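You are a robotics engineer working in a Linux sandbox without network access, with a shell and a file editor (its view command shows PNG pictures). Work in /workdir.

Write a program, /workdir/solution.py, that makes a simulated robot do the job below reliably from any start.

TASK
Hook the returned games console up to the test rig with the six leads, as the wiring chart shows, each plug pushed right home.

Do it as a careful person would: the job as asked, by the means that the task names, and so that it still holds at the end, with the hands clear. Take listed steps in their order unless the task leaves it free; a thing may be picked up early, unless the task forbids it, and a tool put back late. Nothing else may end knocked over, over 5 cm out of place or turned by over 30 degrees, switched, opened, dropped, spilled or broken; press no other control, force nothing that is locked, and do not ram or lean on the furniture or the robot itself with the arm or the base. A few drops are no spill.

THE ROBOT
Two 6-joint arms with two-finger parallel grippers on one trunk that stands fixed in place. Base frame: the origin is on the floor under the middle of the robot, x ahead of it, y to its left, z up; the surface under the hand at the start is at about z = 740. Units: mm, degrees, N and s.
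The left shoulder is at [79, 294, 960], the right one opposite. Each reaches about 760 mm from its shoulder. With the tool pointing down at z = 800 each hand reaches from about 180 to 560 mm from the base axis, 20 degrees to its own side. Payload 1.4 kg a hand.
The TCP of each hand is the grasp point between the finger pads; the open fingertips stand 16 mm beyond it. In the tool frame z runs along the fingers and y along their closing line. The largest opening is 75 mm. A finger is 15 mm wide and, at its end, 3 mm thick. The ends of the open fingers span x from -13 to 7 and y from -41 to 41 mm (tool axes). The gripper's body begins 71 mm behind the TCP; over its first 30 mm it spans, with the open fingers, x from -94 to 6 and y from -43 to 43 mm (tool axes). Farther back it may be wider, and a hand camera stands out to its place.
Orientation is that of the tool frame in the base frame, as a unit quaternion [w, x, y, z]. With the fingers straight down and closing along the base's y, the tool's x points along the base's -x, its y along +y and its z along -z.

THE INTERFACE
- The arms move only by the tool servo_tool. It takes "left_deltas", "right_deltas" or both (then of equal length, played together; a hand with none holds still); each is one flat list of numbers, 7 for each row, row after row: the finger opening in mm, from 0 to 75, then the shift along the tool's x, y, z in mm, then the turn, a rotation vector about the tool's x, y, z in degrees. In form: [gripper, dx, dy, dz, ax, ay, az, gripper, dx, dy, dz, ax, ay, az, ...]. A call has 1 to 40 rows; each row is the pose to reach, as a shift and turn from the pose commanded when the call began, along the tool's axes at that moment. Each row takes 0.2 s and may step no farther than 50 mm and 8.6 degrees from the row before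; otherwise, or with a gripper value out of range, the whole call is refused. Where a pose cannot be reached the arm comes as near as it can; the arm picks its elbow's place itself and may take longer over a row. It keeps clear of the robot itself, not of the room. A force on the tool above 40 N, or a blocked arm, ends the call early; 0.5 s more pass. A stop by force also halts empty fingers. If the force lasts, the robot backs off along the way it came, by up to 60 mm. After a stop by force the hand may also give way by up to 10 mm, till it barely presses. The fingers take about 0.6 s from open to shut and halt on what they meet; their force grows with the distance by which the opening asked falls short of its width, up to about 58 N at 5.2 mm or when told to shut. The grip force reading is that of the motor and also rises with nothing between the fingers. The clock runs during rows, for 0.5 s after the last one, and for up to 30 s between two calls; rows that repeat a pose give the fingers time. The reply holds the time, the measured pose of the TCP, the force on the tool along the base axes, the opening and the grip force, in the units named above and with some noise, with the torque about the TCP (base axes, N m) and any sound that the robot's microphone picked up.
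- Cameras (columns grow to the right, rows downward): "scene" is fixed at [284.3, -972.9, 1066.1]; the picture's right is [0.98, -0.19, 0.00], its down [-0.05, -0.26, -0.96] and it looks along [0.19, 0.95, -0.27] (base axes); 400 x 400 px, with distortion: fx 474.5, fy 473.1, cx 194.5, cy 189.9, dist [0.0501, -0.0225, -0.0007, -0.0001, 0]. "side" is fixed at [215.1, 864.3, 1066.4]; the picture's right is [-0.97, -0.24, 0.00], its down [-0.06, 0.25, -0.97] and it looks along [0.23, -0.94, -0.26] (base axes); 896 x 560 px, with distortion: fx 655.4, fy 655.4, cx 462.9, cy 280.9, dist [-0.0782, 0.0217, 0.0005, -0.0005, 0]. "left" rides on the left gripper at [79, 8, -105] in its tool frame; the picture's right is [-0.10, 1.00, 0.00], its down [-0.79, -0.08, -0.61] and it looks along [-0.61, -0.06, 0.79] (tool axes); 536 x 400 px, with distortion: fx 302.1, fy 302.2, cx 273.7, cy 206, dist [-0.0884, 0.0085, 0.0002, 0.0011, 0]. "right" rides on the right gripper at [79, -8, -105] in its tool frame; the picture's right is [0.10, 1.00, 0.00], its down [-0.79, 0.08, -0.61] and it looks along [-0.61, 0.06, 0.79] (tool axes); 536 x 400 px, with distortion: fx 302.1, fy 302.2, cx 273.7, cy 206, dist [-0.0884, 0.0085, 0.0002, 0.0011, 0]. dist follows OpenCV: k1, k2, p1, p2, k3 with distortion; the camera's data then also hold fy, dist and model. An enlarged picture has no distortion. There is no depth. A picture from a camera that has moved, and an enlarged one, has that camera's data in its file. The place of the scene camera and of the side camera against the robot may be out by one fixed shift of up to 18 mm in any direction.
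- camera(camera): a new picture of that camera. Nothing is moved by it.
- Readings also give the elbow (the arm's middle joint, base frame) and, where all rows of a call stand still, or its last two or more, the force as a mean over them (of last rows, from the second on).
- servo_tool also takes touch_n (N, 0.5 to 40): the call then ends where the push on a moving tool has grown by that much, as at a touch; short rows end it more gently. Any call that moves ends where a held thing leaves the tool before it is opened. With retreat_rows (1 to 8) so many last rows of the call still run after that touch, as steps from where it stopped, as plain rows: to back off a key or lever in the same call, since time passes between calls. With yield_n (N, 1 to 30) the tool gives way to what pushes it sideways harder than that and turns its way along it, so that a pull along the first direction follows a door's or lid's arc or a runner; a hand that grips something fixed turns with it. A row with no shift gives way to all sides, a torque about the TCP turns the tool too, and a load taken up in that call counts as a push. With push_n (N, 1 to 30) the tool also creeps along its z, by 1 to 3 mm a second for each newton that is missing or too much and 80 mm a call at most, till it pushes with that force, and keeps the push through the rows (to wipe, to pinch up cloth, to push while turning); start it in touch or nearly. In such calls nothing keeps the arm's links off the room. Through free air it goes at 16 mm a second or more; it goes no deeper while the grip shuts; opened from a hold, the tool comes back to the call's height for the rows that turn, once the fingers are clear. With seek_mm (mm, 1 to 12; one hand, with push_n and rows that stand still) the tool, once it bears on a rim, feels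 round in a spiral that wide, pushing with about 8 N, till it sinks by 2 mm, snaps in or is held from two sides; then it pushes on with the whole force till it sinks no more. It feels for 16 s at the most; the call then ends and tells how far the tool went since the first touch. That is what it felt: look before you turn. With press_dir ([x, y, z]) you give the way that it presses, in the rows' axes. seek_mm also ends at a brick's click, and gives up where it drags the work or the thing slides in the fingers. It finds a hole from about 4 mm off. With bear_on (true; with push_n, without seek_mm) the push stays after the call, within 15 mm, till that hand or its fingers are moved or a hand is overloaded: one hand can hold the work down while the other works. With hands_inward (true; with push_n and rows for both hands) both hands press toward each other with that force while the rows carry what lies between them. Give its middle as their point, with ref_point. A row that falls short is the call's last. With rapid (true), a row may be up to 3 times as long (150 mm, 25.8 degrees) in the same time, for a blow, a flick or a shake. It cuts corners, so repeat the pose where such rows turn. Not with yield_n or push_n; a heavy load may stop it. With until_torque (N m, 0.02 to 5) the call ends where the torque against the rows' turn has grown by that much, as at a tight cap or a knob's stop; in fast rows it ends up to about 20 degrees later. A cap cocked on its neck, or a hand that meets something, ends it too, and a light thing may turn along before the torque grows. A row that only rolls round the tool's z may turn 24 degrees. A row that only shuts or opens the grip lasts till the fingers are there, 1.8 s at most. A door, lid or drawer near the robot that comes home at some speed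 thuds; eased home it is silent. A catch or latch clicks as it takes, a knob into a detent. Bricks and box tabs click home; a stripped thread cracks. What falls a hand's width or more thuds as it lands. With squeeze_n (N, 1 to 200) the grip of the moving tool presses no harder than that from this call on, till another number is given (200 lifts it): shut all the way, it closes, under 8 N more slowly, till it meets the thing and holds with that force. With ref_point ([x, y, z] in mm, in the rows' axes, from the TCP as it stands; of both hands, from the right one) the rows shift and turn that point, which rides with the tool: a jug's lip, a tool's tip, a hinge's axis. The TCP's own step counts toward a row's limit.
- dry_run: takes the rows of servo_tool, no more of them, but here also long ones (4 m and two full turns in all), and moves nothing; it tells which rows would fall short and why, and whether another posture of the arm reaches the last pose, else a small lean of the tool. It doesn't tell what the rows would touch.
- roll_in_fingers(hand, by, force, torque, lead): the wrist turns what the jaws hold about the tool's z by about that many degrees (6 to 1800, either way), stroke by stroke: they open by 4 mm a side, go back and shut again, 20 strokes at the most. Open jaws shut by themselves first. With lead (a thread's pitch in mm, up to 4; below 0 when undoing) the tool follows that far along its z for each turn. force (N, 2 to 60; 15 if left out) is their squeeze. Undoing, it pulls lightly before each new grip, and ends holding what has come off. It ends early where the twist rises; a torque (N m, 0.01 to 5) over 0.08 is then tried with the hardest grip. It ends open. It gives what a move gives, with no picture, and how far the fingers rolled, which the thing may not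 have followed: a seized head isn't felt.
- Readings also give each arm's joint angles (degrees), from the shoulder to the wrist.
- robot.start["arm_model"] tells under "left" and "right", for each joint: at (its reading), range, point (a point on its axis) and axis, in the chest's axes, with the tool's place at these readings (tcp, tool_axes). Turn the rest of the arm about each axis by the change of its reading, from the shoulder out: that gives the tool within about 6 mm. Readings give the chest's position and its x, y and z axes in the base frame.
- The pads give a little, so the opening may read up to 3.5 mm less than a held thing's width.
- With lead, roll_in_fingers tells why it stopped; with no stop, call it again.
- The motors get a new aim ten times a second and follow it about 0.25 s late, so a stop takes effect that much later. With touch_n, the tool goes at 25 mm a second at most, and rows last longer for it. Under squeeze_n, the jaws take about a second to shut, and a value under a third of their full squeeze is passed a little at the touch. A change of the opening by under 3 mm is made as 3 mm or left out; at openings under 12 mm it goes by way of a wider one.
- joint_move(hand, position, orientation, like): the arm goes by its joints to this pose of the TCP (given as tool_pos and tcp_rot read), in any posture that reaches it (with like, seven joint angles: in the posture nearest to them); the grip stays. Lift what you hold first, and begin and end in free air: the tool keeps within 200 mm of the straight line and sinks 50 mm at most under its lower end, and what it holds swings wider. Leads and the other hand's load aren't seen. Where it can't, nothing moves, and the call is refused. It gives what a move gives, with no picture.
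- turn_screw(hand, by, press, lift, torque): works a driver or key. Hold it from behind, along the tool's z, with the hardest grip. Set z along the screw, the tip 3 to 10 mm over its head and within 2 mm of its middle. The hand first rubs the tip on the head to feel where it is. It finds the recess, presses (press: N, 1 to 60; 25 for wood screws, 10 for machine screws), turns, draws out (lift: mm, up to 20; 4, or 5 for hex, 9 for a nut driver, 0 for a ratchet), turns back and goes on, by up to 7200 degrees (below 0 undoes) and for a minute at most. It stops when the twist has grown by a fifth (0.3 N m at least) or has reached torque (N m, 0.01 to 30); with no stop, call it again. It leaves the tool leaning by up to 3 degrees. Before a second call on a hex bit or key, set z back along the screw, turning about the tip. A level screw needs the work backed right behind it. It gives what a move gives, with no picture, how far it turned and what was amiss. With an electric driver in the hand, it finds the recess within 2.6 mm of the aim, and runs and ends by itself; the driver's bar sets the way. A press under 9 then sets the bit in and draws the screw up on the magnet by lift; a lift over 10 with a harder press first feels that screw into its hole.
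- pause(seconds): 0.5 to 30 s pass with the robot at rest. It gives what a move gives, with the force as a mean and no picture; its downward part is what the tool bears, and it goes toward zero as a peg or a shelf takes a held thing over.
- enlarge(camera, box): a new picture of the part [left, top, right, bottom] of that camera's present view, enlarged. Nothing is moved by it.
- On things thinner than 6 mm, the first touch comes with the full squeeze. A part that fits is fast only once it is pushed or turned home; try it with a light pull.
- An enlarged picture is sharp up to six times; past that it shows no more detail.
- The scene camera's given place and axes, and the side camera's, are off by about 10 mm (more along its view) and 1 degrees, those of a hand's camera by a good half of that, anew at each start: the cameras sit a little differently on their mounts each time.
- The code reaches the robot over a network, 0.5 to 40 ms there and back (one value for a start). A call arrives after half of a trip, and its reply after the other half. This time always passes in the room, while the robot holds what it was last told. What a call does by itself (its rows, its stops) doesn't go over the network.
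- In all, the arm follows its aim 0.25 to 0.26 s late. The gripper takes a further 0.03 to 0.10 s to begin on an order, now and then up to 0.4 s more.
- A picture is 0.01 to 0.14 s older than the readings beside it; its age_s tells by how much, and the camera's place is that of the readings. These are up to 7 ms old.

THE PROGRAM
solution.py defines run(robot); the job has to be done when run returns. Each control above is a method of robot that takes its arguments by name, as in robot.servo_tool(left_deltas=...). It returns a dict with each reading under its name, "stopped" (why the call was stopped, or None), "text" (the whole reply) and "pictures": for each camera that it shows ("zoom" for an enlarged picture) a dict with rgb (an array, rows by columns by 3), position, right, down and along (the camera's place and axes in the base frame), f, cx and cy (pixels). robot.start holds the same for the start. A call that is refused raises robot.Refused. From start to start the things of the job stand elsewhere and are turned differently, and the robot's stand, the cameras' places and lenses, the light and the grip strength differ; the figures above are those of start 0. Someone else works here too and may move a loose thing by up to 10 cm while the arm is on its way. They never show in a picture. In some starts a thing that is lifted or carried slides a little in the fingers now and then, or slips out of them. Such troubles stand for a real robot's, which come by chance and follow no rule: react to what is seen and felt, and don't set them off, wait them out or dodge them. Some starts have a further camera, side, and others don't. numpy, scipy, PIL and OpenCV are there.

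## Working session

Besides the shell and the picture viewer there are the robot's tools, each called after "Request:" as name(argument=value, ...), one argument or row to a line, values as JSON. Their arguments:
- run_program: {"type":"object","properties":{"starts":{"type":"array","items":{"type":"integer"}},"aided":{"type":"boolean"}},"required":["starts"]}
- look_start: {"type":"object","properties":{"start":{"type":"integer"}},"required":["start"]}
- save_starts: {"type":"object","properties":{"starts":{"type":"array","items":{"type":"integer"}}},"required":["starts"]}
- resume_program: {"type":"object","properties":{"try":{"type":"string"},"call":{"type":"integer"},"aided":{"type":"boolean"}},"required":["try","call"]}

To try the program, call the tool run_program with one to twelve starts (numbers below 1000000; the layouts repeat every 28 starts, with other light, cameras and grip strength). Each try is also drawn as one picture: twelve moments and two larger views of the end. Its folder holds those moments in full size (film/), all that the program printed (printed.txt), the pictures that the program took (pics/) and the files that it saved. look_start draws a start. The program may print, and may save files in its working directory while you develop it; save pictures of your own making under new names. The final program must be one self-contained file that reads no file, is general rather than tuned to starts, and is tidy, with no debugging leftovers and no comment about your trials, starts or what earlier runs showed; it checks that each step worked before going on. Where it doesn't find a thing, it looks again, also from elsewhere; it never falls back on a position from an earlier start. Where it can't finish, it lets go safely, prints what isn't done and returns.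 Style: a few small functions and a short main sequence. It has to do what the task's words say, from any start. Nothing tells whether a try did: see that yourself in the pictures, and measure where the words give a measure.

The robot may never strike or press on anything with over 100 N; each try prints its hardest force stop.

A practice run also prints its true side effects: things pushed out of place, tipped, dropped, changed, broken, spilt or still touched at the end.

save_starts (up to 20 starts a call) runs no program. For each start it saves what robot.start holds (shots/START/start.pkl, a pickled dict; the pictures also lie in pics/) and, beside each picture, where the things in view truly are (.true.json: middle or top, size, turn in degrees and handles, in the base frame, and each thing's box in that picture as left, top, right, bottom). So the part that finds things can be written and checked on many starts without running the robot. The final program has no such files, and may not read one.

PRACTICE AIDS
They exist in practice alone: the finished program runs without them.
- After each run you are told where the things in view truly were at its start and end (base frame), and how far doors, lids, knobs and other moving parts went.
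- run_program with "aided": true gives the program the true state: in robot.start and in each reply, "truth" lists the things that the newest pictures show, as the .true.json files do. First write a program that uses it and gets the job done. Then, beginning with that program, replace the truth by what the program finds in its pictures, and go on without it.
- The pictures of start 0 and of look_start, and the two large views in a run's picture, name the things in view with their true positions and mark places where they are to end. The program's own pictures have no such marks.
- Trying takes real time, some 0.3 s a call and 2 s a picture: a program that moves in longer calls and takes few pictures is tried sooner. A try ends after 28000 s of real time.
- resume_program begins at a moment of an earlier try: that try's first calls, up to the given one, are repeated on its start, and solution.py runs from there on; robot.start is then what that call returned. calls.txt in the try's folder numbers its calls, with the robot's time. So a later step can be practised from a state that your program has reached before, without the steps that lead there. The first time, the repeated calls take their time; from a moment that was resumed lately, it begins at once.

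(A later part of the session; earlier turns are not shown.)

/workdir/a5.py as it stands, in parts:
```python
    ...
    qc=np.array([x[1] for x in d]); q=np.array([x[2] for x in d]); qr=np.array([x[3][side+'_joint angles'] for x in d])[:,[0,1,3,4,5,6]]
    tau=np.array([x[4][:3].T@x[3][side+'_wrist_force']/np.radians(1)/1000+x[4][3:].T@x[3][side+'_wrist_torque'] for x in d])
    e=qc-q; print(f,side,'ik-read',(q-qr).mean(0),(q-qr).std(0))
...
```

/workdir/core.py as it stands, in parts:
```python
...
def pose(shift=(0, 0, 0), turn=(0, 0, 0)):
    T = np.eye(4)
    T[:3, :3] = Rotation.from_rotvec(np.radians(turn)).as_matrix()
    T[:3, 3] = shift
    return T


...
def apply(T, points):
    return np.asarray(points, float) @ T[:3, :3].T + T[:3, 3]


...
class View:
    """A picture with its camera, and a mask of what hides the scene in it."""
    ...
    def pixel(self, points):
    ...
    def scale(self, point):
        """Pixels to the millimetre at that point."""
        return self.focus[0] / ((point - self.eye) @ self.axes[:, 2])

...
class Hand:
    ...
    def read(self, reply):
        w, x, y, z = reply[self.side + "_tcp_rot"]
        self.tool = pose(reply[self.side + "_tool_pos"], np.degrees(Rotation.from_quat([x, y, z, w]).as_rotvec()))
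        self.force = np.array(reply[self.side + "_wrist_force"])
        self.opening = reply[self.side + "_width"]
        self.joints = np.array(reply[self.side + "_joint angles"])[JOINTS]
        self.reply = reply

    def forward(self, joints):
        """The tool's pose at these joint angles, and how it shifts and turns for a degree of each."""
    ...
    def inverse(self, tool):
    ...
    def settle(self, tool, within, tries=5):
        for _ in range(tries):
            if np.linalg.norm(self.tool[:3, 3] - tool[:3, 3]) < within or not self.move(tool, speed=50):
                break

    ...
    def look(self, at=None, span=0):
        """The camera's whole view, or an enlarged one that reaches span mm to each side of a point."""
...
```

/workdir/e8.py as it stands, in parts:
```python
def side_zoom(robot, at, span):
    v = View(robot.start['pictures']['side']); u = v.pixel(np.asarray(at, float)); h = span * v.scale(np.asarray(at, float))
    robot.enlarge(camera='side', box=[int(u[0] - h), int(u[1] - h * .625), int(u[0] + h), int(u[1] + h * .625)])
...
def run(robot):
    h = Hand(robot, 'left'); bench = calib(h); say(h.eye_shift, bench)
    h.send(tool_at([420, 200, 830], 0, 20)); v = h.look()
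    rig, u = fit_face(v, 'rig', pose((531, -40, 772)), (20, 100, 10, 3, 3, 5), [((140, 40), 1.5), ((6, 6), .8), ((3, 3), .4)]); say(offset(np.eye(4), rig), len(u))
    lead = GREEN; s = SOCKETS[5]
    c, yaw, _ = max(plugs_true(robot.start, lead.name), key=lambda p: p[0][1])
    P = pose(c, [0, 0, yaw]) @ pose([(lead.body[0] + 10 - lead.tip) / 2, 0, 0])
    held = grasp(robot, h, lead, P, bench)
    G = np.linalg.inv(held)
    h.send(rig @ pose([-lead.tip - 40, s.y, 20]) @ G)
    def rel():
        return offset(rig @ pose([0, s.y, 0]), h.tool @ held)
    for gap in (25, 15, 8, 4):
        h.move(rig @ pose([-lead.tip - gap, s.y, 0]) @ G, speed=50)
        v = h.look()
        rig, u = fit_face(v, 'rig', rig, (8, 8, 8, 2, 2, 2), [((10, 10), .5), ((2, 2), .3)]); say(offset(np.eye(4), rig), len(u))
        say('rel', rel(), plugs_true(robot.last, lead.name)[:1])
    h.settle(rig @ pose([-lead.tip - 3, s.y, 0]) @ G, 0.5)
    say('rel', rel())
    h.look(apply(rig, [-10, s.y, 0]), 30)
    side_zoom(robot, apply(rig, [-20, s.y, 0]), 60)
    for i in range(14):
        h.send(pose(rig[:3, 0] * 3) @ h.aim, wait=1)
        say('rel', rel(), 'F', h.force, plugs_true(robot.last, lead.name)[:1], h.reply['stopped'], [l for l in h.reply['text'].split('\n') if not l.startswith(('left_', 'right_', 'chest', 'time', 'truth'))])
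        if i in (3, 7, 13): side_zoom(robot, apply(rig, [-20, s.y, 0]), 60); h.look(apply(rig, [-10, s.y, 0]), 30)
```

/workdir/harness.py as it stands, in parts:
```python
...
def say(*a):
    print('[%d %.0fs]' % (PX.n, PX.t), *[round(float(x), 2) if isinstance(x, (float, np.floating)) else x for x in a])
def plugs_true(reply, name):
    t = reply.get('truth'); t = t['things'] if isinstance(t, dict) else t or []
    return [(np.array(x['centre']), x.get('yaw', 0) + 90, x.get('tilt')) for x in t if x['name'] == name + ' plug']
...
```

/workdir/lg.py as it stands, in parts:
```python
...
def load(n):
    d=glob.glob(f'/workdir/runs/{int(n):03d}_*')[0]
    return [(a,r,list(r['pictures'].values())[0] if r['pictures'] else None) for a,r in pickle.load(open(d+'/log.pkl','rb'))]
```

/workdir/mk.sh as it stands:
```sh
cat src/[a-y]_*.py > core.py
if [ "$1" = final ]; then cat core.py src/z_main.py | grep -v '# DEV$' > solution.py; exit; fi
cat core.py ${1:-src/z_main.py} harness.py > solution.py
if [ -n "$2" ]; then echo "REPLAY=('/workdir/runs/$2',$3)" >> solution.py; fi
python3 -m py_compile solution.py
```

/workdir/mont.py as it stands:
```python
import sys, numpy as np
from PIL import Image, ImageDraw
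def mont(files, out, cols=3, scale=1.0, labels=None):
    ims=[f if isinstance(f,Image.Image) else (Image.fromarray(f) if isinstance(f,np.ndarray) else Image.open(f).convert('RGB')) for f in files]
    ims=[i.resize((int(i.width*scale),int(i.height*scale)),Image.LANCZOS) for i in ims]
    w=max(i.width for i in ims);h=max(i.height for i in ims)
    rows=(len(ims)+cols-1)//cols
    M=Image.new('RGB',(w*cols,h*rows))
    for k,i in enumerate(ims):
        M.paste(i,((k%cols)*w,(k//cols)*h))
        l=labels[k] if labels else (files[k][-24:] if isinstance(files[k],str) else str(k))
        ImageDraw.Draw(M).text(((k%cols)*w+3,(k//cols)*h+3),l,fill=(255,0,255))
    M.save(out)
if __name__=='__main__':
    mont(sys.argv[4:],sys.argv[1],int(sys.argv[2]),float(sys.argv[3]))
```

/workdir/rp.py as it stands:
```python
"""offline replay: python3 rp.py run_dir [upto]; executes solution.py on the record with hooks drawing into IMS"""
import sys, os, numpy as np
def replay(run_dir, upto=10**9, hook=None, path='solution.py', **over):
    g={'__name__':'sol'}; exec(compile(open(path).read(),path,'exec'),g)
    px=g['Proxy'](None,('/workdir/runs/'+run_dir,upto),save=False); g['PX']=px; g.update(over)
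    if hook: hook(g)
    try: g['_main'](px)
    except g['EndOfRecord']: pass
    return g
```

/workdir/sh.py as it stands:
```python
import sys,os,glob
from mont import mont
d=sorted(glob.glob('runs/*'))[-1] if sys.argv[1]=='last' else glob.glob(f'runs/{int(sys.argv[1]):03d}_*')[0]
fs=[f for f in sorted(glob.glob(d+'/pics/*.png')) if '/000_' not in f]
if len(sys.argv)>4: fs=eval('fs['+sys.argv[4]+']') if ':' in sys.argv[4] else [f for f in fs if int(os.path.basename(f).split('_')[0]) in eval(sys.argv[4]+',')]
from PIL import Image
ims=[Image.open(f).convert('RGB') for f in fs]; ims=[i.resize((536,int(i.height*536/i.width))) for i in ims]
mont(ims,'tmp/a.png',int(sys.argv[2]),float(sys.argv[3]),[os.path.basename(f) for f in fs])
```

View /workdir/tmp/a.png

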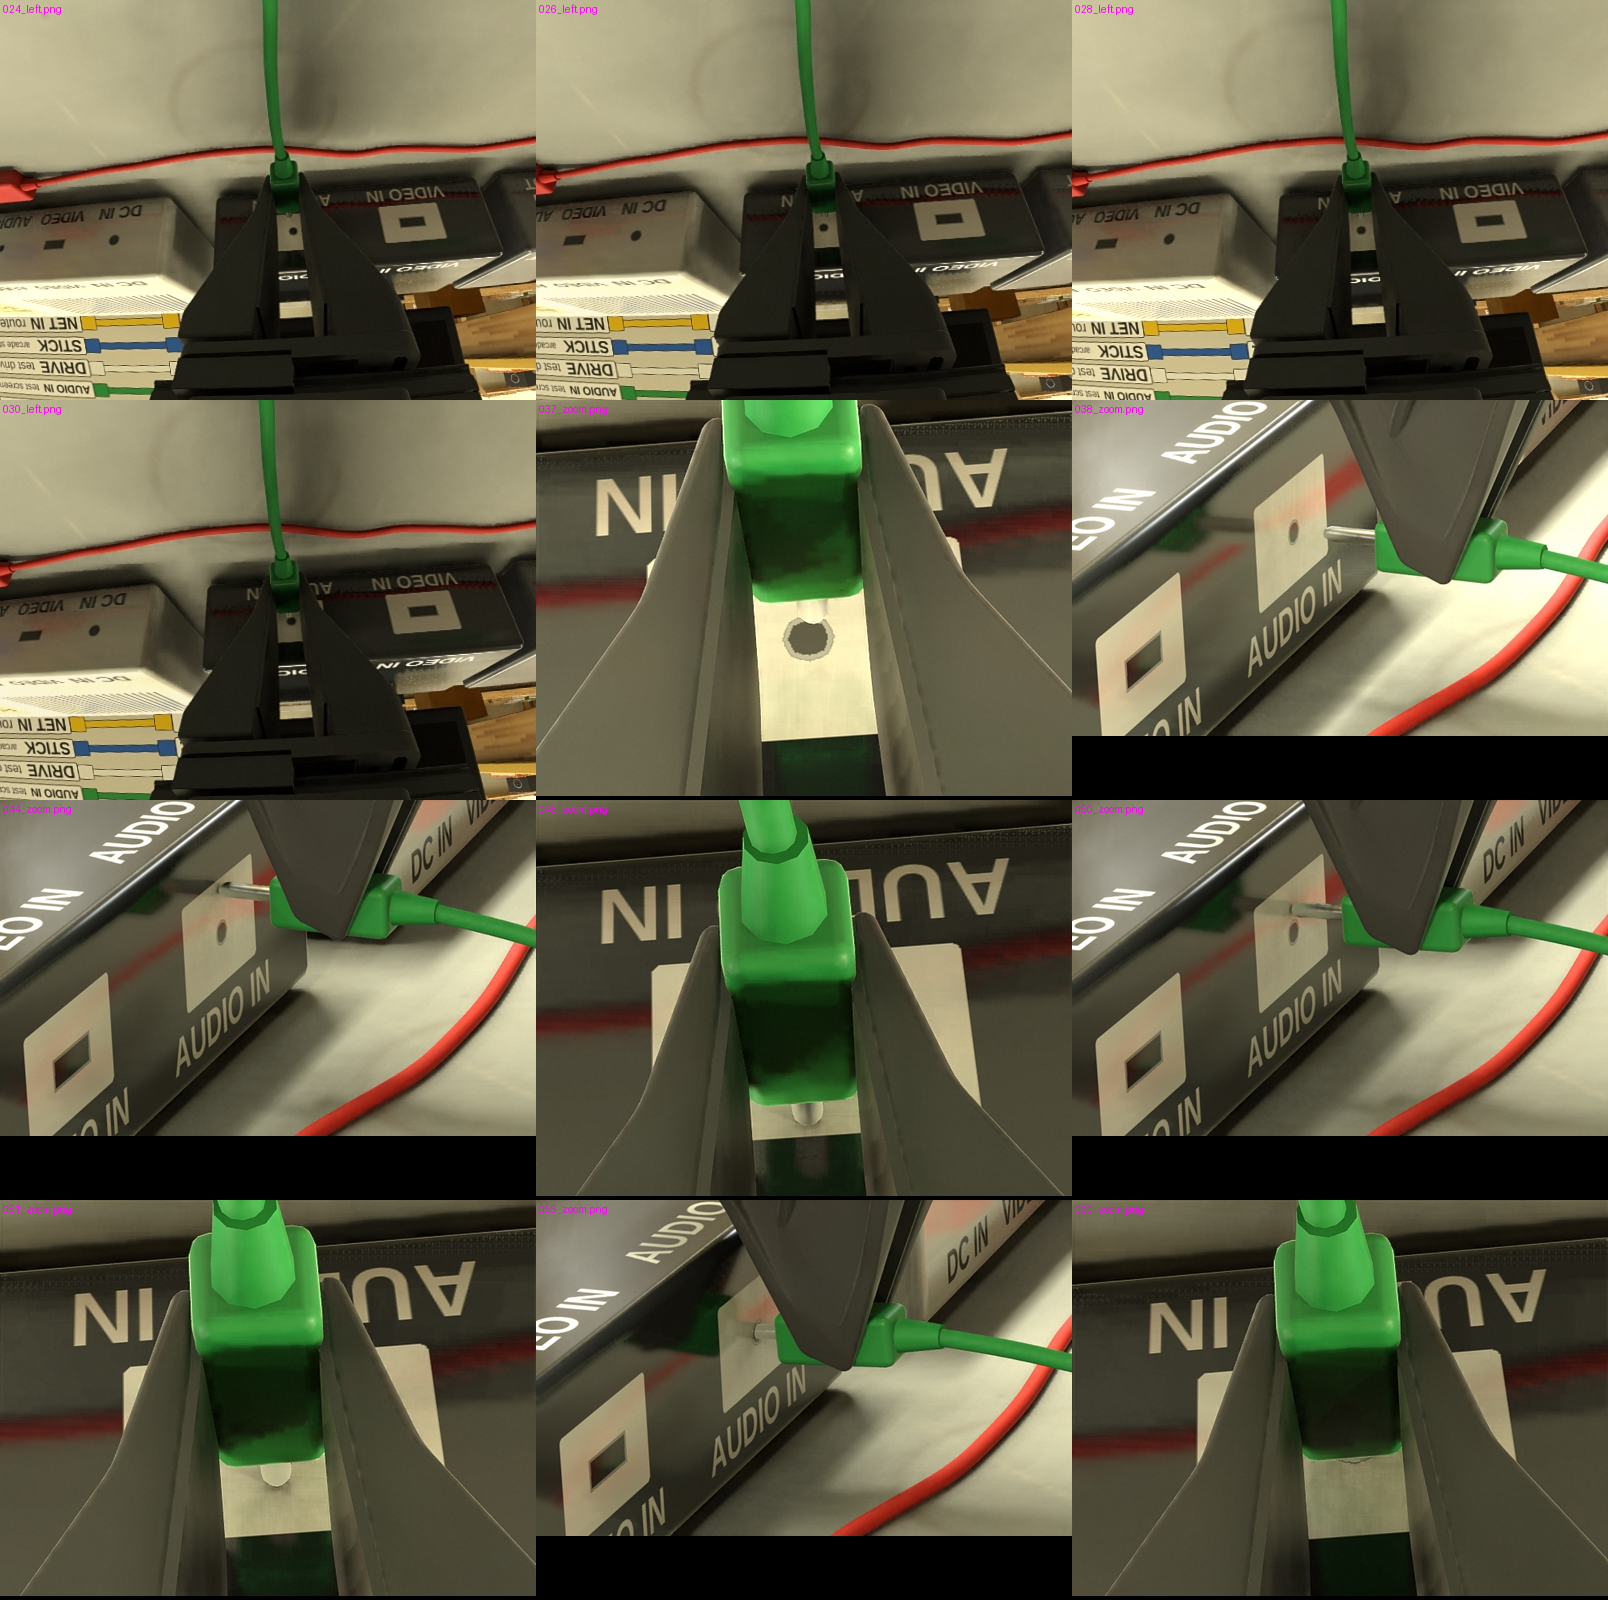

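```bash
cd /workdir && cat > t6.py <<'E'
from dbg import *
from rp import replay
D=[]
def hook(g):
    H=g['Hand']; s=H.send
    def send(h,*a,**k):
        r=s(h,*a,**k); q=h.inverse(h.tool); J=h.forward(q)[1]
        W=np.r_[h.force,np.array(h.reply[h.side+'_wrist_torque'])]
        tau=np.degrees(J[:3]).T/1000@W[:3]+J[3:].T@W[3:]
        D.append(np.r_[g['PX'].n,q,h.inverse(h.aim)-q,tau]); return r
    H.send=send
    g['say']=lambda *a:None
replay('012_start0',hook=hook)
D=np.array(D); print(D)
for j in range(6):
    p=np.polyfit(D[:,7+j],D[:,13+j],1); print(j,p,'Nm/rad',p[0]*57.3,np.std(np.polyval(p,D[:,7+j])-D[:,13+j]))
E
python3 t6.py
```

```text
[[  3.   14.3  30.   90.3  64.1  89.2  13.9   0.6   0.9  -1.1   0.6  -0.5   0.9  -0.2   0.4   1.3   0.9   0.2  -0.2]
 [  5.   33.   44.2  66.1  73.4  87.7  32.6   0.5   1.3  -1.1   0.3  -0.5   0.8   0.3   1.    2.3   1.7   0.1  -0.3]
 [  7.   16.4  23.5 112.4  25.6  95.3  15.8  -0.3  -1.2   1.   -0.5   0.2  -0.6   0.5   0.1  -0.6  -0.4  -0.3   0.2]
 [  9.   -4.4  23.8 119.5  34.4 114.7  85.2  -0.7   0.6  -0.6   0.4   0.3   0.3   0.    0.4   0.9   0.6  -0.1  -0.2]
 [ 11.   -6.7  28.7 119.2  30.1 114.7  86.   -0.3   0.8  -0.5  -0.3   0.5   0.4   0.2   0.    0.7   0.6  -0.1  -0.1]
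 [ 13.   -6.1  30.4 120.1  27.7 115.   86.3   0.2   0.9   0.2  -0.2   0.4   0.   -0.1  -0.3   0.1   0.2   0.    0. ]
 [ 14.   -6.1  31.  120.2  27.2 115.1  86.2   0.2   0.8   0.3  -0.3   0.3   0.1  -0.3  -0.7  -0.7  -0.3   0.2   0.1]
 [ 15.   -6.   31.  120.1  27.1 115.1  86.3   0.2   1.3   0.4  -0.9   0.3   0.1  -0.3  -1.4  -0.8  -0.    0.2   0. ]
 [ 16.   -6.   31.  120.1  26.3 115.1  86.6   0.1   1.3   0.4  -0.    0.3  -0.2  -0.3  -1.2  -0.3   0.3   0.2  -0.1]
 [ 17.   -5.9  26.9 119.   34.6 115.1  86.7   0.   -1.   -0.4  -0.1   0.3  -0.3  -0.3   0.7   1.    0.5   0.1  -0.1]
 [ 18.   17.6  27.9 112.4  14.5  99.4  17.9   0.1   0.7  -1.1   0.   -0.8  -0.6  -0.3   0.7   1.8   1.1   0.2  -0.1]
 [ 19.   17.2  33.5 108.6  12.5  98.   16.5  -0.4   0.7  -0.6  -0.4  -0.5  -0.4   0.2   0.4   2.3   1.5  -0.   -0. ]
 [ 21.   16.2  35.3 105.6  14.   97.3  16.1  -0.2   0.9  -1.    0.6  -0.2  -0.2   0.    0.5   1.7   1.1  -0.   -0. ]
 [ 23.   16.2  36.5 104.   14.8  97.3  15.9  -0.1   0.9  -1.1   0.8  -0.3  -0.2   0.3   0.4   1.3   0.8  -0.1   0. ]
 [ 25.   16.1  37.3 102.   15.8  97.3  15.8  -0.3   0.8  -0.8   0.3  -0.3  -0.3   0.3   0.6   2.1   1.4  -0.1  -0. ]
 [ 27.   16.   37.8 101.1  16.2  97.3  15.8  -0.4   0.6  -0.5   0.   -0.5  -0.3   0.1   0.6   1.6   1.   -0.1  -0. ]
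 [ 28.   15.8  37.6 101.3  16.1  97.   15.8  -0.3  -0.6   0.3  -0.4  -0.3  -0.3   0.3   0.1  -0.8  -0.6  -0.1   0.1]
 [ 29.   16.1  37.6 101.7  15.6  97.4  15.7  -0.   -0.7   0.1  -0.1   0.   -0.3   0.1   0.2  -0.5  -0.4  -0.1   0.1]
 [ 30.   15.9  37.6 101.6  15.8  97.2  15.9  -0.1  -0.7  -0.4   0.3  -0.3   0.1  -0.1   0.7   0.2  -0.1   0.1  -0. ]
 [ 31.   15.8  37.6 101.5  15.8  97.2  15.9  -0.1  -0.8  -0.6   0.4  -0.3  -0.3   0.3   0.1   0.   -0.   -0.   -0. ]
 [ 34.   15.8  37.6 101.1  16.1  97.2  15.8  -0.2  -0.2  -1.1   0.5  -0.4  -0.4   0.2   0.5   0.7   0.4  -0.1   0. ]
 [ 35.   15.7  37.6  99.9  16.5  97.2  15.5  -0.3   0.2  -0.8   0.5  -0.4  -0.1   0.2   0.7   1.    0.5  -0.1   0. ]
 [ 36.   15.6  37.9  98.7  18.   96.9  15.5  -0.3   0.5  -0.6  -0.6  -0.2  -0.2   0.1   0.2   0.5   0.3   0.   -0. ]
 [ 37.   15.5  38.   98.5  18.3  96.7  15.4  -0.3   0.9  -1.2  -0.5  -0.   -0.3   0.1   0.9   2.    1.3   0.   -0. ]
 [ 40.   15.5  38.5  97.7  19.1  96.7  15.5  -0.4   0.9  -1.4  -0.9  -0.   -0.4   0.1   0.8   2.1   1.3   0.   -0.1]
 [ 41.   15.4  39.2  96.8  20.1  96.4  15.3  -0.3   0.8  -1.5  -1.5   0.2  -0.4   0.3  -0.1   1.4   1.2  -0.1   0. ]
 [ 42.   15.4  39.7  95.9  21.2  96.5  15.2  -0.5   0.8  -1.5  -2.1   0.1  -0.4   0.5   1.    2.3   1.5  -0.1   0. ]
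 [ 43.   15.3  40.1  95.   22.1  96.3  15.2  -0.5   0.9  -1.6  -2.6   0.2  -0.4   0.    0.5   2.2   1.5   0.   -0. ]
 [ 46.   15.3  40.7  94.   23.2  96.2  15.1  -0.6   0.9  -1.6  -3.3   0.3  -0.5   0.6   0.3   2.    1.5  -0.2   0.1]
 [ 47.   15.1  41.3  93.   24.4  95.9  15.   -0.5   0.8  -1.6  -4.    0.5  -0.4   1.    0.3   2.    1.5  -0.3   0. ]
 [ 48.   14.9  42.2  91.9  24.5  95.7  14.8  -0.4   0.4  -1.5  -3.7   0.7  -0.3   0.4   1.4   2.4   1.5  -0.2  -0. ]
 [ 49.   14.9  42.8  91.   25.2  95.7  14.7  -0.5   0.5  -1.6  -3.9   0.6  -0.4   0.6   1.2   2.8   1.9  -0.2   0. ]
 [ 50.   14.7  43.3  90.   25.8  95.7  14.6  -0.4   0.5  -1.7  -4.    0.6  -0.3   0.3   1.3   2.8   1.8  -0.1  -0. ]
 [ 51.   14.7  43.5  89.4  26.4  95.6  14.6  -0.5   0.8  -2.1  -4.2   0.7  -0.4   0.8   1.3   3.1   2.   -0.2   0. ]]
0 [-0.7  0. ] Nm/rad -38.49073208703737 0.2436350733304449
1 [-0.1  0.4] Nm/rad -5.822575844338743 0.6164227360348238
2 [-1.4  0.1] Nm/rad -79.24090539464656 0.49911209340070756
3 [-0.3  0.6] Nm/rad -15.924200502891445 0.5996069162266464
4 [-0.1 -0. ] Nm/rad -6.863082921521314 0.1305695161432122
5 [-0.2 -0. ] Nm/rad -8.65330699829908 0.06223928786849203
```

```bash
cd /workdir && cp e8.py e8_base.py && cat e8_base.py - > e9.py <<'E'
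    KP = np.array([80, 80, 80, 15, 10, 10.])
    def extra(): return [l for l in h.reply['text'].split('\n') if not l.startswith(('left_', 'right_', 'chest', 'time', 'truth', 'left joints'))]
    goal = rig @ pose([4.9, s.y, -2.5]) @ G
    q = h.inverse(goal); J = h.forward(q)[1]
    for F in (6, 9, 12, 15, 18, 22, 26, 30, 35):
        d = np.degrees(np.degrees(J[:3]).T / 1000 @ (rig[:3, 0] * F) / KP)
        h.send(h.forward(q + d)[0], wait=2, speed=60)
        say(F, 'rel', rel(), 'F', h.force, 'lag', q + d - h.inverse(h.tool), plugs_true(robot.last, lead.name)[:1], h.reply['stopped'], extra())
        if F in (12, 22, 35): side_zoom(robot, apply(rig, [-20, s.y, 0]), 60); h.look(apply(rig, [-10, s.y, 0]), 30)
E
sh mk.sh e9.py 012_start0 53
```

```text
(no output)
```

Request:
resume_program(
  try="012_start0",
  call=53,
  aided=true,
)

```text
start 0: the program ran to its end; ended at 69 s after 15 calls; force stops 0; side effects: rig green lead a is still touched; picture: runs/013_start0/film.png
truly, at the start (base frame, mm): black lead middle [297.0, 97.0, 742.0]; black plug middle [279.0, 305.0, 746.0], turned 5.0 degrees; black plug middle [314.0, -110.0, 746.0], turned -175.0 degrees; red lead middle [497.0, 212.0, 742.0]; red plug middle [499.0, 419.0, 746.0], turned -1.0 degrees; red plug middle [495.0, 4.0, 746.0], turned 179.0 degrees; green lead middle [389.0, 202.0, 743.0]; green plug middle [384.0, 370.0, 746.0], turned 1.0 degrees; green plug middle [393.0, 34.0, 746.0], turned -179.0 degrees; white lead middle [349.0, -189.0, 742.0]; white plug middle [354.0, -26.0, 745.0], turned 1.0 degrees; white plug middle [327.0, -351.0, 745.0], turned 169.0 degrees; blue lead middle [467.0, -307.0, 742.0]; blue plug middle [451.0, -99.0, 745.0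], turned 4.0 degrees; blue plug middle [483.0, -515.0, 745.0], turned -176.0 degrees; yellow lead middle [384.0, -291.0, 742.0]
truly, at the end (base frame, mm): black lead middle [297.0, 97.0, 742.0]; black plug middle [279.0, 305.0, 746.0], turned 5.0 degrees; black plug middle [314.0, -110.0, 746.0], turned -175.0 degrees; red lead middle [497.0, 212.0, 742.0]; red plug middle [499.0, 419.0, 746.0], turned -1.0 degrees; red plug middle [495.0, 4.0, 746.0], turned 179.0 degrees; green lead middle [397.0, 127.0, 751.0]; green plug middle [521.0, 187.0, 774.0], turned -90.0 degrees; green plug middle [398.0, -10.0, 746.0], turned -143.0 degrees; white lead middle [349.0, -189.0, 742.0]; white plug middle [354.0, -26.0, 745.0], turned 1.0 degrees; white plug middle [327.0, -351.0, 745.0], turned 169.0 degrees; blue lead middle [467.0, -307.0, 742.0]; blue plug middle [451.0, -99.0, 745.0], turned 4.0 degrees; blue plug middle [483.0, -515.0, 745.0], turned -176.0 degrees; yellow lead middle [384.0, -291.0, 742.0]
y([518., 187., 774.]), 0.0, 90)] None []
[59 47s] 15 rel [ 0.3  0.5 -2.4 -0.1  1.7 -0.2] F [ 0.8 -0.5 -3.2] lag [ -1.2  -2.1  -2.9 -15.5   4.4   0.1] [(array([519., 187., 774.]), 0.0, 90)] stopped in row 4 (left hand): the arm was blocked; the commanded pose is now the measured one ['stops so far: 1', 'stopped in row 4 (left hand): the arm was blocked; the commanded pose is now the measured one']
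[60 50s] 18 rel [ 2.2  0.3 -2.3 -0.2  1.2 -0.1] F [ 0.2 -0.9 -2.8] lag [ -1.4  -2.4  -3.9 -17.3   5.1   0.1] [(array([521., 187., 774.]), 1.0, 90)] stopped in row 13 (left hand): the arm was blocked (hand on something outside); the commanded pose is now the measured one ['stops so far: 2', 'stopped in row 13 (left hand): the arm was blocked (hand on something outside); the commanded pose is now the measured one']
[61 55s] 22 rel [ 2.4  0.3 -2.2 -0.5  0.7 -0.1] F [-0.2 -0.7 -3.6] lag [ -1.7  -2.6  -5.7 -19.8   6.2   0. ] [(array([521., 187., 774.]), 1.0, 91)] stopped in row 15 (left hand): the arm was blocked (hand on something outside); the commanded pose is now the measured one ['stops so far: 3', 'stopped in row 15 (left hand): the arm was blocked (hand on something outside); the commanded pose is now the measured one']
[64 59s] 26 rel [ 2.5  0.5 -2.2 -0.5  0.6 -0.1] F [ 0.6 -0.3 -4.8] lag [ -2.1  -3.   -6.9 -23.1   7.1   0.1] [(array([521., 187., 774.]), 1.0, 91)] stopped in row 17 (left hand): the arm was blocked (hand on something outside); the commanded pose is now the measured one ['stops so far: 4', 'stopped in row 17 (left hand): the arm was blocked (hand on something outside); the commanded pose is now the measured one']
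[65 64s] 30 rel [ 2.6  0.5 -2.1 -0.7  0.4 -0.1] F [-1.1  0.  -4.7] lag [ -2.3  -3.3  -8.3 -26.    8.3   0.1] [(array([521., 187., 774.]), 1.0, 91)] stopped in row 20 (left hand): the arm was blocked (hand on something outside); the commanded pose is now the measured one ['heard: snap', 'stops so far: 5', 'stopped in row 20 (left hand): the arm was blocked (hand on something outside); the commanded pose is now the measured one']
[66 69s] 35 rel [ 2.8  0.7 -1.8 -0.9  0.3 -0.2] F [-2.8  1.3 -5.4] lag [ -2.7  -3.8  -9.8 -30.2   9.8   0.2] [(array([521., 187., 774.]), 0.0, 91)] stopped in row 23 (left hand): the arm was blocked (hand on something outside); the commanded pose is now the measured one ['stops so far: 6', 'stopped in row 23 (left hand): the arm was blocked (hand on something outside); the commanded pose is now the measured one']
```

```bash
cd /workdir && cut -c1-170 runs/013_start0/printed.txt | tail -12; python3 - <<'E'
import pickle,numpy as np
f=open('/workdir/runs/013_start0/rec.pkl','rb')
while 1:
    try: e=pickle.load(f)
    except EOFError: break
    if e[0]>53 and e[1]=='servo_tool':
        r=np.array(e[2]['left_deltas']).reshape(-1,7); print(e[0],len(r),r[-1].round(1),e[3]['time'],{k:v for k,v in e[3].items() if not k.startswith(('left','right','chest','text','pict','truth','stopped'))}, e[3]['left_gripper_force'])
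E
python3 sh.py last 2 1.0 '-6:'
```

```text
[49 38s] rel [-4.1  0.7 -2.3  0.3  4.3 -0.5] F [-8.2  0.6  0.5] [(array([514., 187., 775.]), 0.0, 87)] None ["left joints allow a turn about the tool's z of: [130.0, -100
[50 38s] rel [-1.6  1.  -2.3  0.3  4.4 -0.5] F [-8.   1.3  0.1] [(array([516., 187., 775.]), 0.0, 87)] None ["left joints allow a turn about the tool's z of: [130.0, -100
[51 39s] rel [-1.5  1.  -2.3  0.3  4.8 -0.5] F [-9.2  0.5  0.2] [(array([516., 187., 775.]), 0.0, 87)] None ["left joints allow a turn about the tool's z of: [130.0, -100
[54 42s] 6 rel [ 0.5  0.9 -2.   0.   1.6 -0.3] F [-0.3 -0.7  2.2] lag [-0.4 -0.8 -0.6 -7.6  2.1  0.3] [(array([518., 187., 774.]), 0.0, 90)] None []
[55 44s] 9 rel [ 1.6  1.4 -1.3  0.   1.4 -0.2] F [-6.1 -0.5 -0.5] lag [ -0.6  -1.2  -1.4 -10.    2.8   0.3] [(array([518., 187., 774.]), 0.0, 90)] None []
[56 45s] 12 rel [ 2.4  1.5 -0.9  0.1  1.2  0.1] F [-8.4  0.  -2.1] lag [ -0.9  -1.5  -2.2 -12.4   3.3   0. ] [(array([518., 187., 774.]), 0.0, 90)] None []
[59 47s] 15 rel [ 0.3  0.5 -2.4 -0.1  1.7 -0.2] F [ 0.8 -0.5 -3.2] lag [ -1.2  -2.1  -2.9 -15.5   4.4   0.1] [(array([519., 187., 774.]), 0.0, 90)] stopped in row 4 (left
[60 50s] 18 rel [ 2.2  0.3 -2.3 -0.2  1.2 -0.1] F [ 0.2 -0.9 -2.8] lag [ -1.4  -2.4  -3.9 -17.3   5.1   0.1] [(array([521., 187., 774.]), 1.0, 90)] stopped in row 13 (lef
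[61 55s] 22 rel [ 2.4  0.3 -2.2 -0.5  0.7 -0.1] F [-0.2 -0.7 -3.6] lag [ -1.7  -2.6  -5.7 -19.8   6.2   0. ] [(array([521., 187., 774.]), 1.0, 91)] stopped in row 15 (lef
[64 59s] 26 rel [ 2.5  0.5 -2.2 -0.5  0.6 -0.1] F [ 0.6 -0.3 -4.8] lag [ -2.1  -3.   -6.9 -23.1   7.1   0.1] [(array([521., 187., 774.]), 1.0, 91)] stopped in row 17 (lef
[65 64s] 30 rel [ 2.6  0.5 -2.1 -0.7  0.4 -0.1] F [-1.1  0.  -4.7] lag [ -2.3  -3.3  -8.3 -26.    8.3   0.1] [(array([521., 187., 774.]), 1.0, 91)] stopped in row 20 (lef
[66 69s] 35 rel [ 2.8  0.7 -1.8 -0.9  0.3 -0.2] F [-2.8  1.3 -5.4] lag [ -2.7  -3.8  -9.8 -30.2   9.8   0.2] [(array([521., 187., 774.]), 0.0, 91)] stopped in row 23 (lef
54 4 [  0.  -14.4  -0.3  -5.8  -0.2  -6.9  -1.4] 42.4 {'time': 42.4} 58.0
55 4 [  0.  -20.3  -0.5  -1.3   0.1  -3.8  -0.8] 43.7 {'time': 43.7} 58.0
56 4 [  0.  -20.5  -0.5  -1.1   0.1  -3.8  -0.8] 45.0 {'time': 45.0} 57.6
59 4 [  0.  -20.7  -0.5  -0.8   0.1  -3.8  -0.9] 46.9 {'time': 46.9, 'stops so far': 1} 58.1
60 13 [   0.  -121.7    0.8  -28.2    0.4  -24.4   -5. ] 50.5 {'time': 50.5, 'stops so far': 2} 58.1
61 15 [   0.  -145.7    2.4  -39.8    0.4  -28.9   -6. ] 54.6 {'time': 54.6, 'stops so far': 3} 58.2
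64 17 [   0.  -170.6    4.   -52.5    0.3  -33.4   -7.1] 59.0 {'time': 59.0, 'stops so far': 4} 57.7
65 20 [   0.  -194.5    6.5  -67.6    0.4  -38.3   -8.5] 64.1 {'time': 64.1, 'heard': 'snap', 'stops so far': 5} 58.2
66 23 [   0.  -223.    10.   -88.6    0.3  -44.3  -10.2] 69.2 {'time': 69.2, 'stops so far': 6} 57.8
```

View /workdir/tmp/a.png

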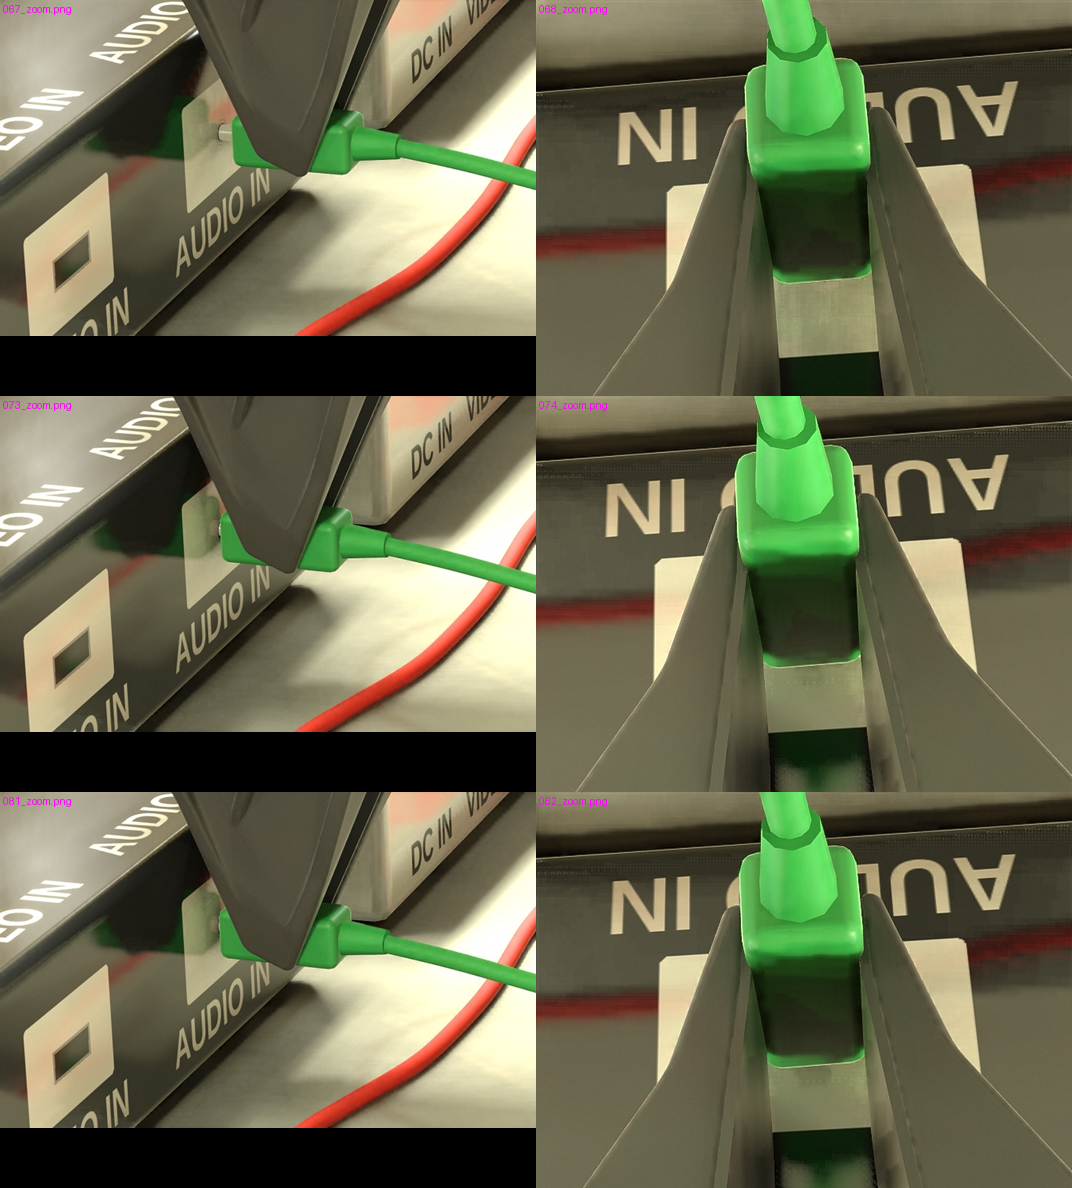

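```bash
cd /workdir && python3 - <<'E'
s=open('e8_base.py').read()
s=s[:s.index("    h.settle(rig")]
s+='''    def extra(): return [l for l in h.reply['text'].split('\\n') if not l.startswith(('left_', 'right_', 'chest', 'time', 'truth', 'left joints'))]
    def rep(n): say(n, 'rel', rel(), 'F', h.force, plugs_true(robot.last, lead.name)[:1], extra())
    h.send(pose(rig[:3, 0] * 9) @ h.aim, speed=25); rep('touch')
    d = (h.tool[:3, :3].T @ rig[:3, 0]).tolist()
    h.send(h.aim, wait=2, push_n=25, seek_mm=8, press_dir=d); rep('seek')
    side_zoom(robot, apply(rig, [-20, s.y, 0]), 60); h.look(apply(rig, [-10, s.y, 0]), 30)
    h.send(h.aim, wait=20, push_n=30, press_dir=d); rep('push')
    side_zoom(robot, apply(rig, [-20, s.y, 0]), 60); h.look(apply(rig, [-10, s.y, 0]), 30)
'''
open('e9.py','w').write(s)
E
sh mk.sh e9.py 012_start0 26
```

```text
(no output)
```

Request:
resume_program(
  try="012_start0",
  call=26,
  aided=true,
)

```text
start 0: the program ran to its end; ended at 48 s after 7 calls; force stops 0; side effects: rig green lead a is still touched; picture: runs/014_start0/film.png
truly, at the start (base frame, mm): black lead middle [297.0, 97.0, 742.0]; black plug middle [279.0, 305.0, 746.0], turned 5.0 degrees; black plug middle [314.0, -110.0, 746.0], turned -175.0 degrees; red lead middle [497.0, 212.0, 742.0]; red plug middle [499.0, 419.0, 746.0], turned -1.0 degrees; red plug middle [495.0, 4.0, 746.0], turned 179.0 degrees; green lead middle [389.0, 202.0, 743.0]; green plug middle [384.0, 370.0, 746.0], turned 1.0 degrees; green plug middle [393.0, 34.0, 746.0], turned -179.0 degrees; white lead middle [349.0, -189.0, 742.0]; white plug middle [354.0, -26.0, 745.0], turned 1.0 degrees; white plug middle [327.0, -351.0, 745.0], turned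 169.0 degrees; blue lead middle [467.0, -307.0, 742.0]; blue plug middle [451.0, -99.0, 745.0], turned 4.0 degrees; blue plug middle [483.0, -515.0, 745.0], turned -176.0 degrees; yellow lead middle [384.0, -291.0, 742.0]
truly, at the end (base frame, mm): black lead middle [297.0, 97.0, 742.0]; black plug middle [279.0, 305.0, 746.0], turned 5.0 degrees; black plug middle [314.0, -110.0, 746.0], turned -175.0 degrees; red lead middle [497.0, 212.0, 742.0]; red plug middle [499.0, 419.0, 746.0], turned -1.0 degrees; red plug middle [495.0, 4.0, 746.0], turned 179.0 degrees; green lead middle [394.0, 127.0, 755.0]; green plug middle [516.0, 187.0, 776.0], turned -90.0 degrees; green plug middle [397.0, -10.0, 746.0], turned -143.0 degrees; white lead middle [349.0, -189.0, 742.0]; white plug middle [354.0, -26.0, 745.0], turned 1.0 degrees; white plug middle [327.0, -351.0, 745.0], turned 169.0 degrees; blue lead middle [467.0, -307.0, 742.0]; blue plug middle [451.0, -99.0, 745.0], turned 4.0 degrees; blue plug middle [483.0, -515.0, 745.0], turned -176.0 degrees; yellow lead middle [384.0, -291.0, 742.0]
[6 4s] [ 0.2 -6.1  1.9] [158.3 152.1 118.9]
[8 6s] [543.3 -44.7 777.8   0.1  -1.8   1.4] 22
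[10 9s] plug [385.3 389.5 744.2] 92.7 1.0
[12 10s] plug [384.7 388.  744.8] 92.39 1.0
[13 11s] [-2.8 -0.2 -4.6  0.  -0.1 -0.4]
[14 12s] [-1.4 -0.2 -1.9 -0.  -0.2 -0.3] [1.1 1.1 1.4]
[15 12s] [-1.2 -0.3 -1.6 -0.  -0.2 -0.3] [-0.3  0.8  4.6]
[16 14s] width 11.2
[20 20s] [541.5 -45.8 777.8  -0.3  -1.1   1.2] 10
[20 20s] rel [-40.7  -1.    0.7   0.2  -0.4  -0.3] [(array([479., 185., 777.]), 1.0, 92)]
[22 20s] [539.5 -46.2 777.6  -0.3  -1.1   1. ] 10
[22 20s] rel [-30.1   2.2  -0.4  -0.1   0.1   0.2] [(array([488., 188., 776.]), 1.0, 92)]
[24 22s] [539.7 -46.  777.6  -0.2  -1.2   1. ] 10
[24 22s] rel [-26.6   1.4  -3.5   0.2   0.7  -0. ] [(array([492., 187., 773.]), 1.0, 91)]
[26 22s] [540.8 -45.8 777.7  -0.3  -1.    1.2] 12
[26 22s] rel [-20.6  -0.4  -1.    0.2   0.2  -0.2] [(array([498., 186., 775.]), 1.0, 91)]
[27 25s] touch rel [-11.8  -0.5  -0.6   0.2   0.1  -0. ] F [-3.   1.1  0.8] [(array([507., 186., 776.]), 1.0, 92)] []
[28 44s] seek rel [-1.7  1.  -4.1  1.3 11.5 -1. ] F [-15.4  -0.7   3.2] [(array([516., 187., 776.]), 0.0, 85)] ['the left tool went since the first touch: [0.8, 0.0, 1.6]']
[31 48s] push rel [-11.6   1.   -3.2   1.6  27.9  -1. ] F [-20.6   2.8 -16.5] [(array([516., 187., 776.]), 0.0, 85)] ['the left forearm leant on something, up to 40 N', 'hardest press of base, trunk or arm so far: 39 N', 'stops so far: 1', 'stopped in row 16 (left hand): the arm was blocked (forearm on something outside); the commanded pose is now the measured one']
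```

```bash
cd /workdir && ls runs/013_start0/film; python3 -c "
from PIL import Image
import glob
for f in sorted(glob.glob('runs/013_start0/film/*'))[-3:]: print(f,Image.open(f).size)"
```

```text
00_14s.png
01_20s.png
02_25s.png
03_30s.png
04_36s.png
05_42s.png
06_42s.png
07_51s.png
08_59s.png
09_64s.png
10_69s.png
11_69s.png
runs/013_start0/film/09_64s.png (640, 400)
runs/013_start0/film/10_69s.png (640, 400)
runs/013_start0/film/11_69s.png (640, 400)
```

View /workdir/runs/013_start0/film.png

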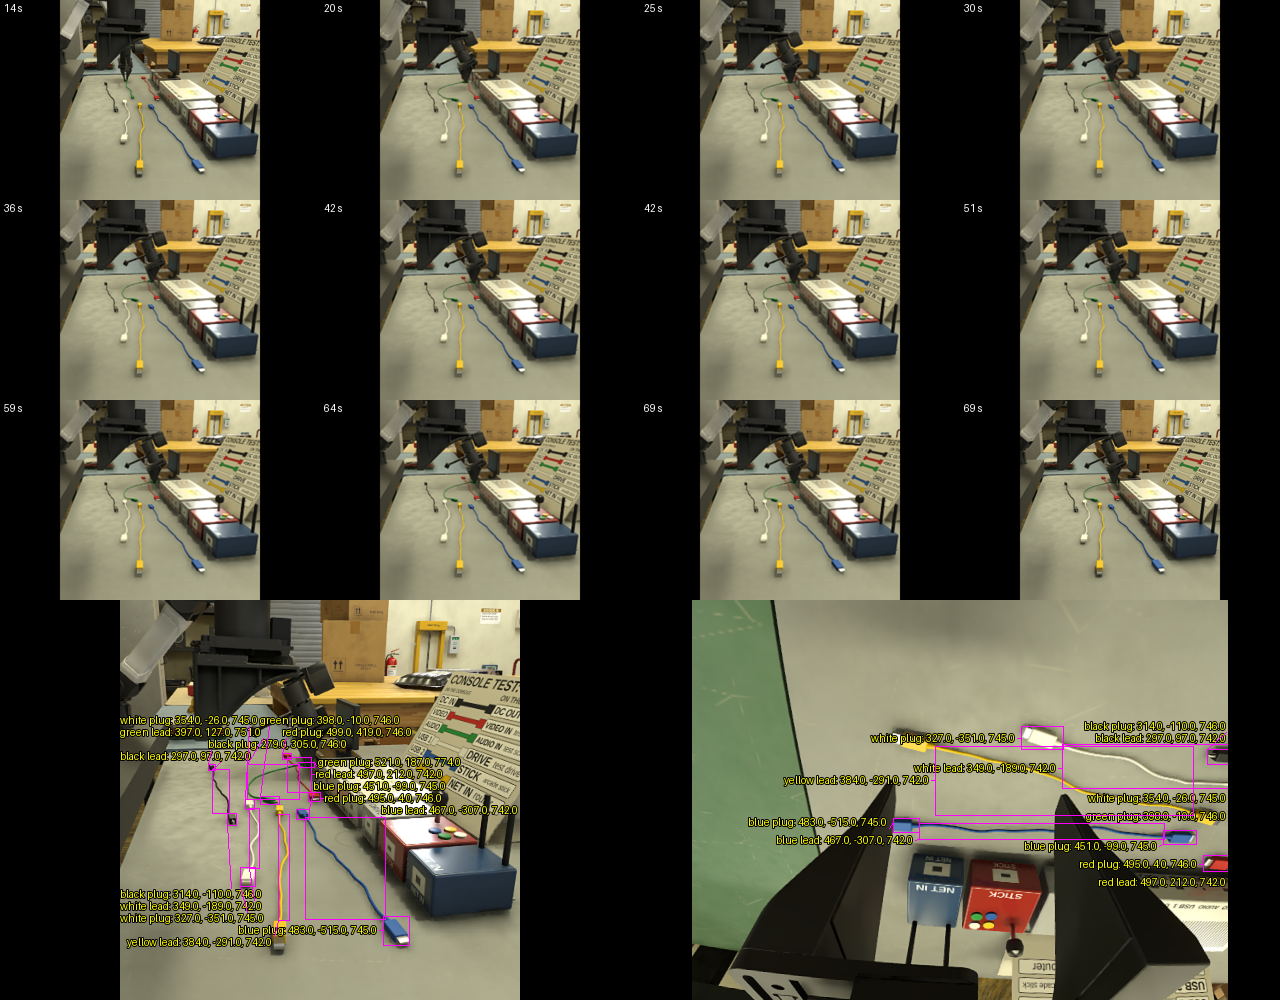

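```bash
cd /workdir && cat x_common.py - > e10.py <<'E'
def run(robot):
    st = pickle.load(open('/workdir/shots/0/start.pkl', 'rb')); robot.start = st
    for cam in ('side', 'scene'):
        v = View(st['pictures'][cam])
        for at, span in (((520, 187, 880), 260), ((530, 187, 810), 70)):
            at = np.array(at, float); u = v.pixel(at); k = v.rgb.shape[0] / v.rgb.shape[1]; h = span * v.scale(at)
            robot.enlarge(camera=cam, box=[int(u[0] - h), int(u[1] - h * k), int(u[0] + h), int(u[1] + h * k)])
    robot.camera(camera='left')
E
sh mk.sh e10.py
```

```text
(no output)
```

Request:
resume_program(
  try="013_start0",
  call=61,
  aided=true,
)

```text
start 0: the program ran to its end; ended at 55 s after 5 calls; force stops 0; side effects: rig green lead a is still touched; picture: runs/015_start0/film.png
truly, at the start (base frame, mm): black lead middle [297.0, 97.0, 742.0]; black plug middle [279.0, 305.0, 746.0], turned 5.0 degrees; black plug middle [314.0, -110.0, 746.0], turned -175.0 degrees; red lead middle [497.0, 212.0, 742.0]; red plug middle [499.0, 419.0, 746.0], turned -1.0 degrees; red plug middle [495.0, 4.0, 746.0], turned 179.0 degrees; green lead middle [389.0, 202.0, 743.0]; green plug middle [384.0, 370.0, 746.0], turned 1.0 degrees; green plug middle [393.0, 34.0, 746.0], turned -179.0 degrees; white lead middle [349.0, -189.0, 742.0]; white plug middle [354.0, -26.0, 745.0], turned 1.0 degrees; white plug middle [327.0, -351.0, 745.0], turned 169.0 degrees; blue lead middle [467.0, -307.0, 742.0]; blue plug middle [451.0, -99.0, 745.0], turned 4.0 degrees; blue plug middle [483.0, -515.0, 745.0], turned -176.0 degrees; yellow lead middle [384.0, -291.0, 742.0]
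truly, at the end (base frame, mm): black lead middle [297.0, 97.0, 742.0]; black plug middle [279.0, 305.0, 746.0], turned 5.0 degrees; black plug middle [314.0, -110.0, 746.0], turned -175.0 degrees; red lead middle [497.0, 212.0, 742.0]; red plug middle [499.0, 419.0, 746.0], turned -1.0 degrees; red plug middle [495.0, 4.0, 746.0], turned 179.0 degrees; green lead middle [397.0, 126.0, 751.0]; green plug middle [521.0, 187.0, 774.0], turned -89.0 degrees; green plug middle [398.0, -10.0, 746.0], turned -142.0 degrees; white lead middle [349.0, -189.0, 742.0]; white plug middle [354.0, -26.0, 745.0], turned 1.0 degrees; white plug middle [327.0, -351.0, 745.0], turned 169.0 degrees; blue lead middle [467.0, -307.0, 742.0]; blue plug middle [451.0, -99.0, 745.0], turned 4.0 degrees; blue plug middle [483.0, -515.0, 745.0], turned -176.0 degrees; yellow lead middle [384.0, -291.0, 742.0]
```

```bash
cd /workdir && python3 mont.py tmp/a.png 2 1.0 $(ls runs/015_start0/pics/*.png | tail -5)
```

```text
(no output)
```

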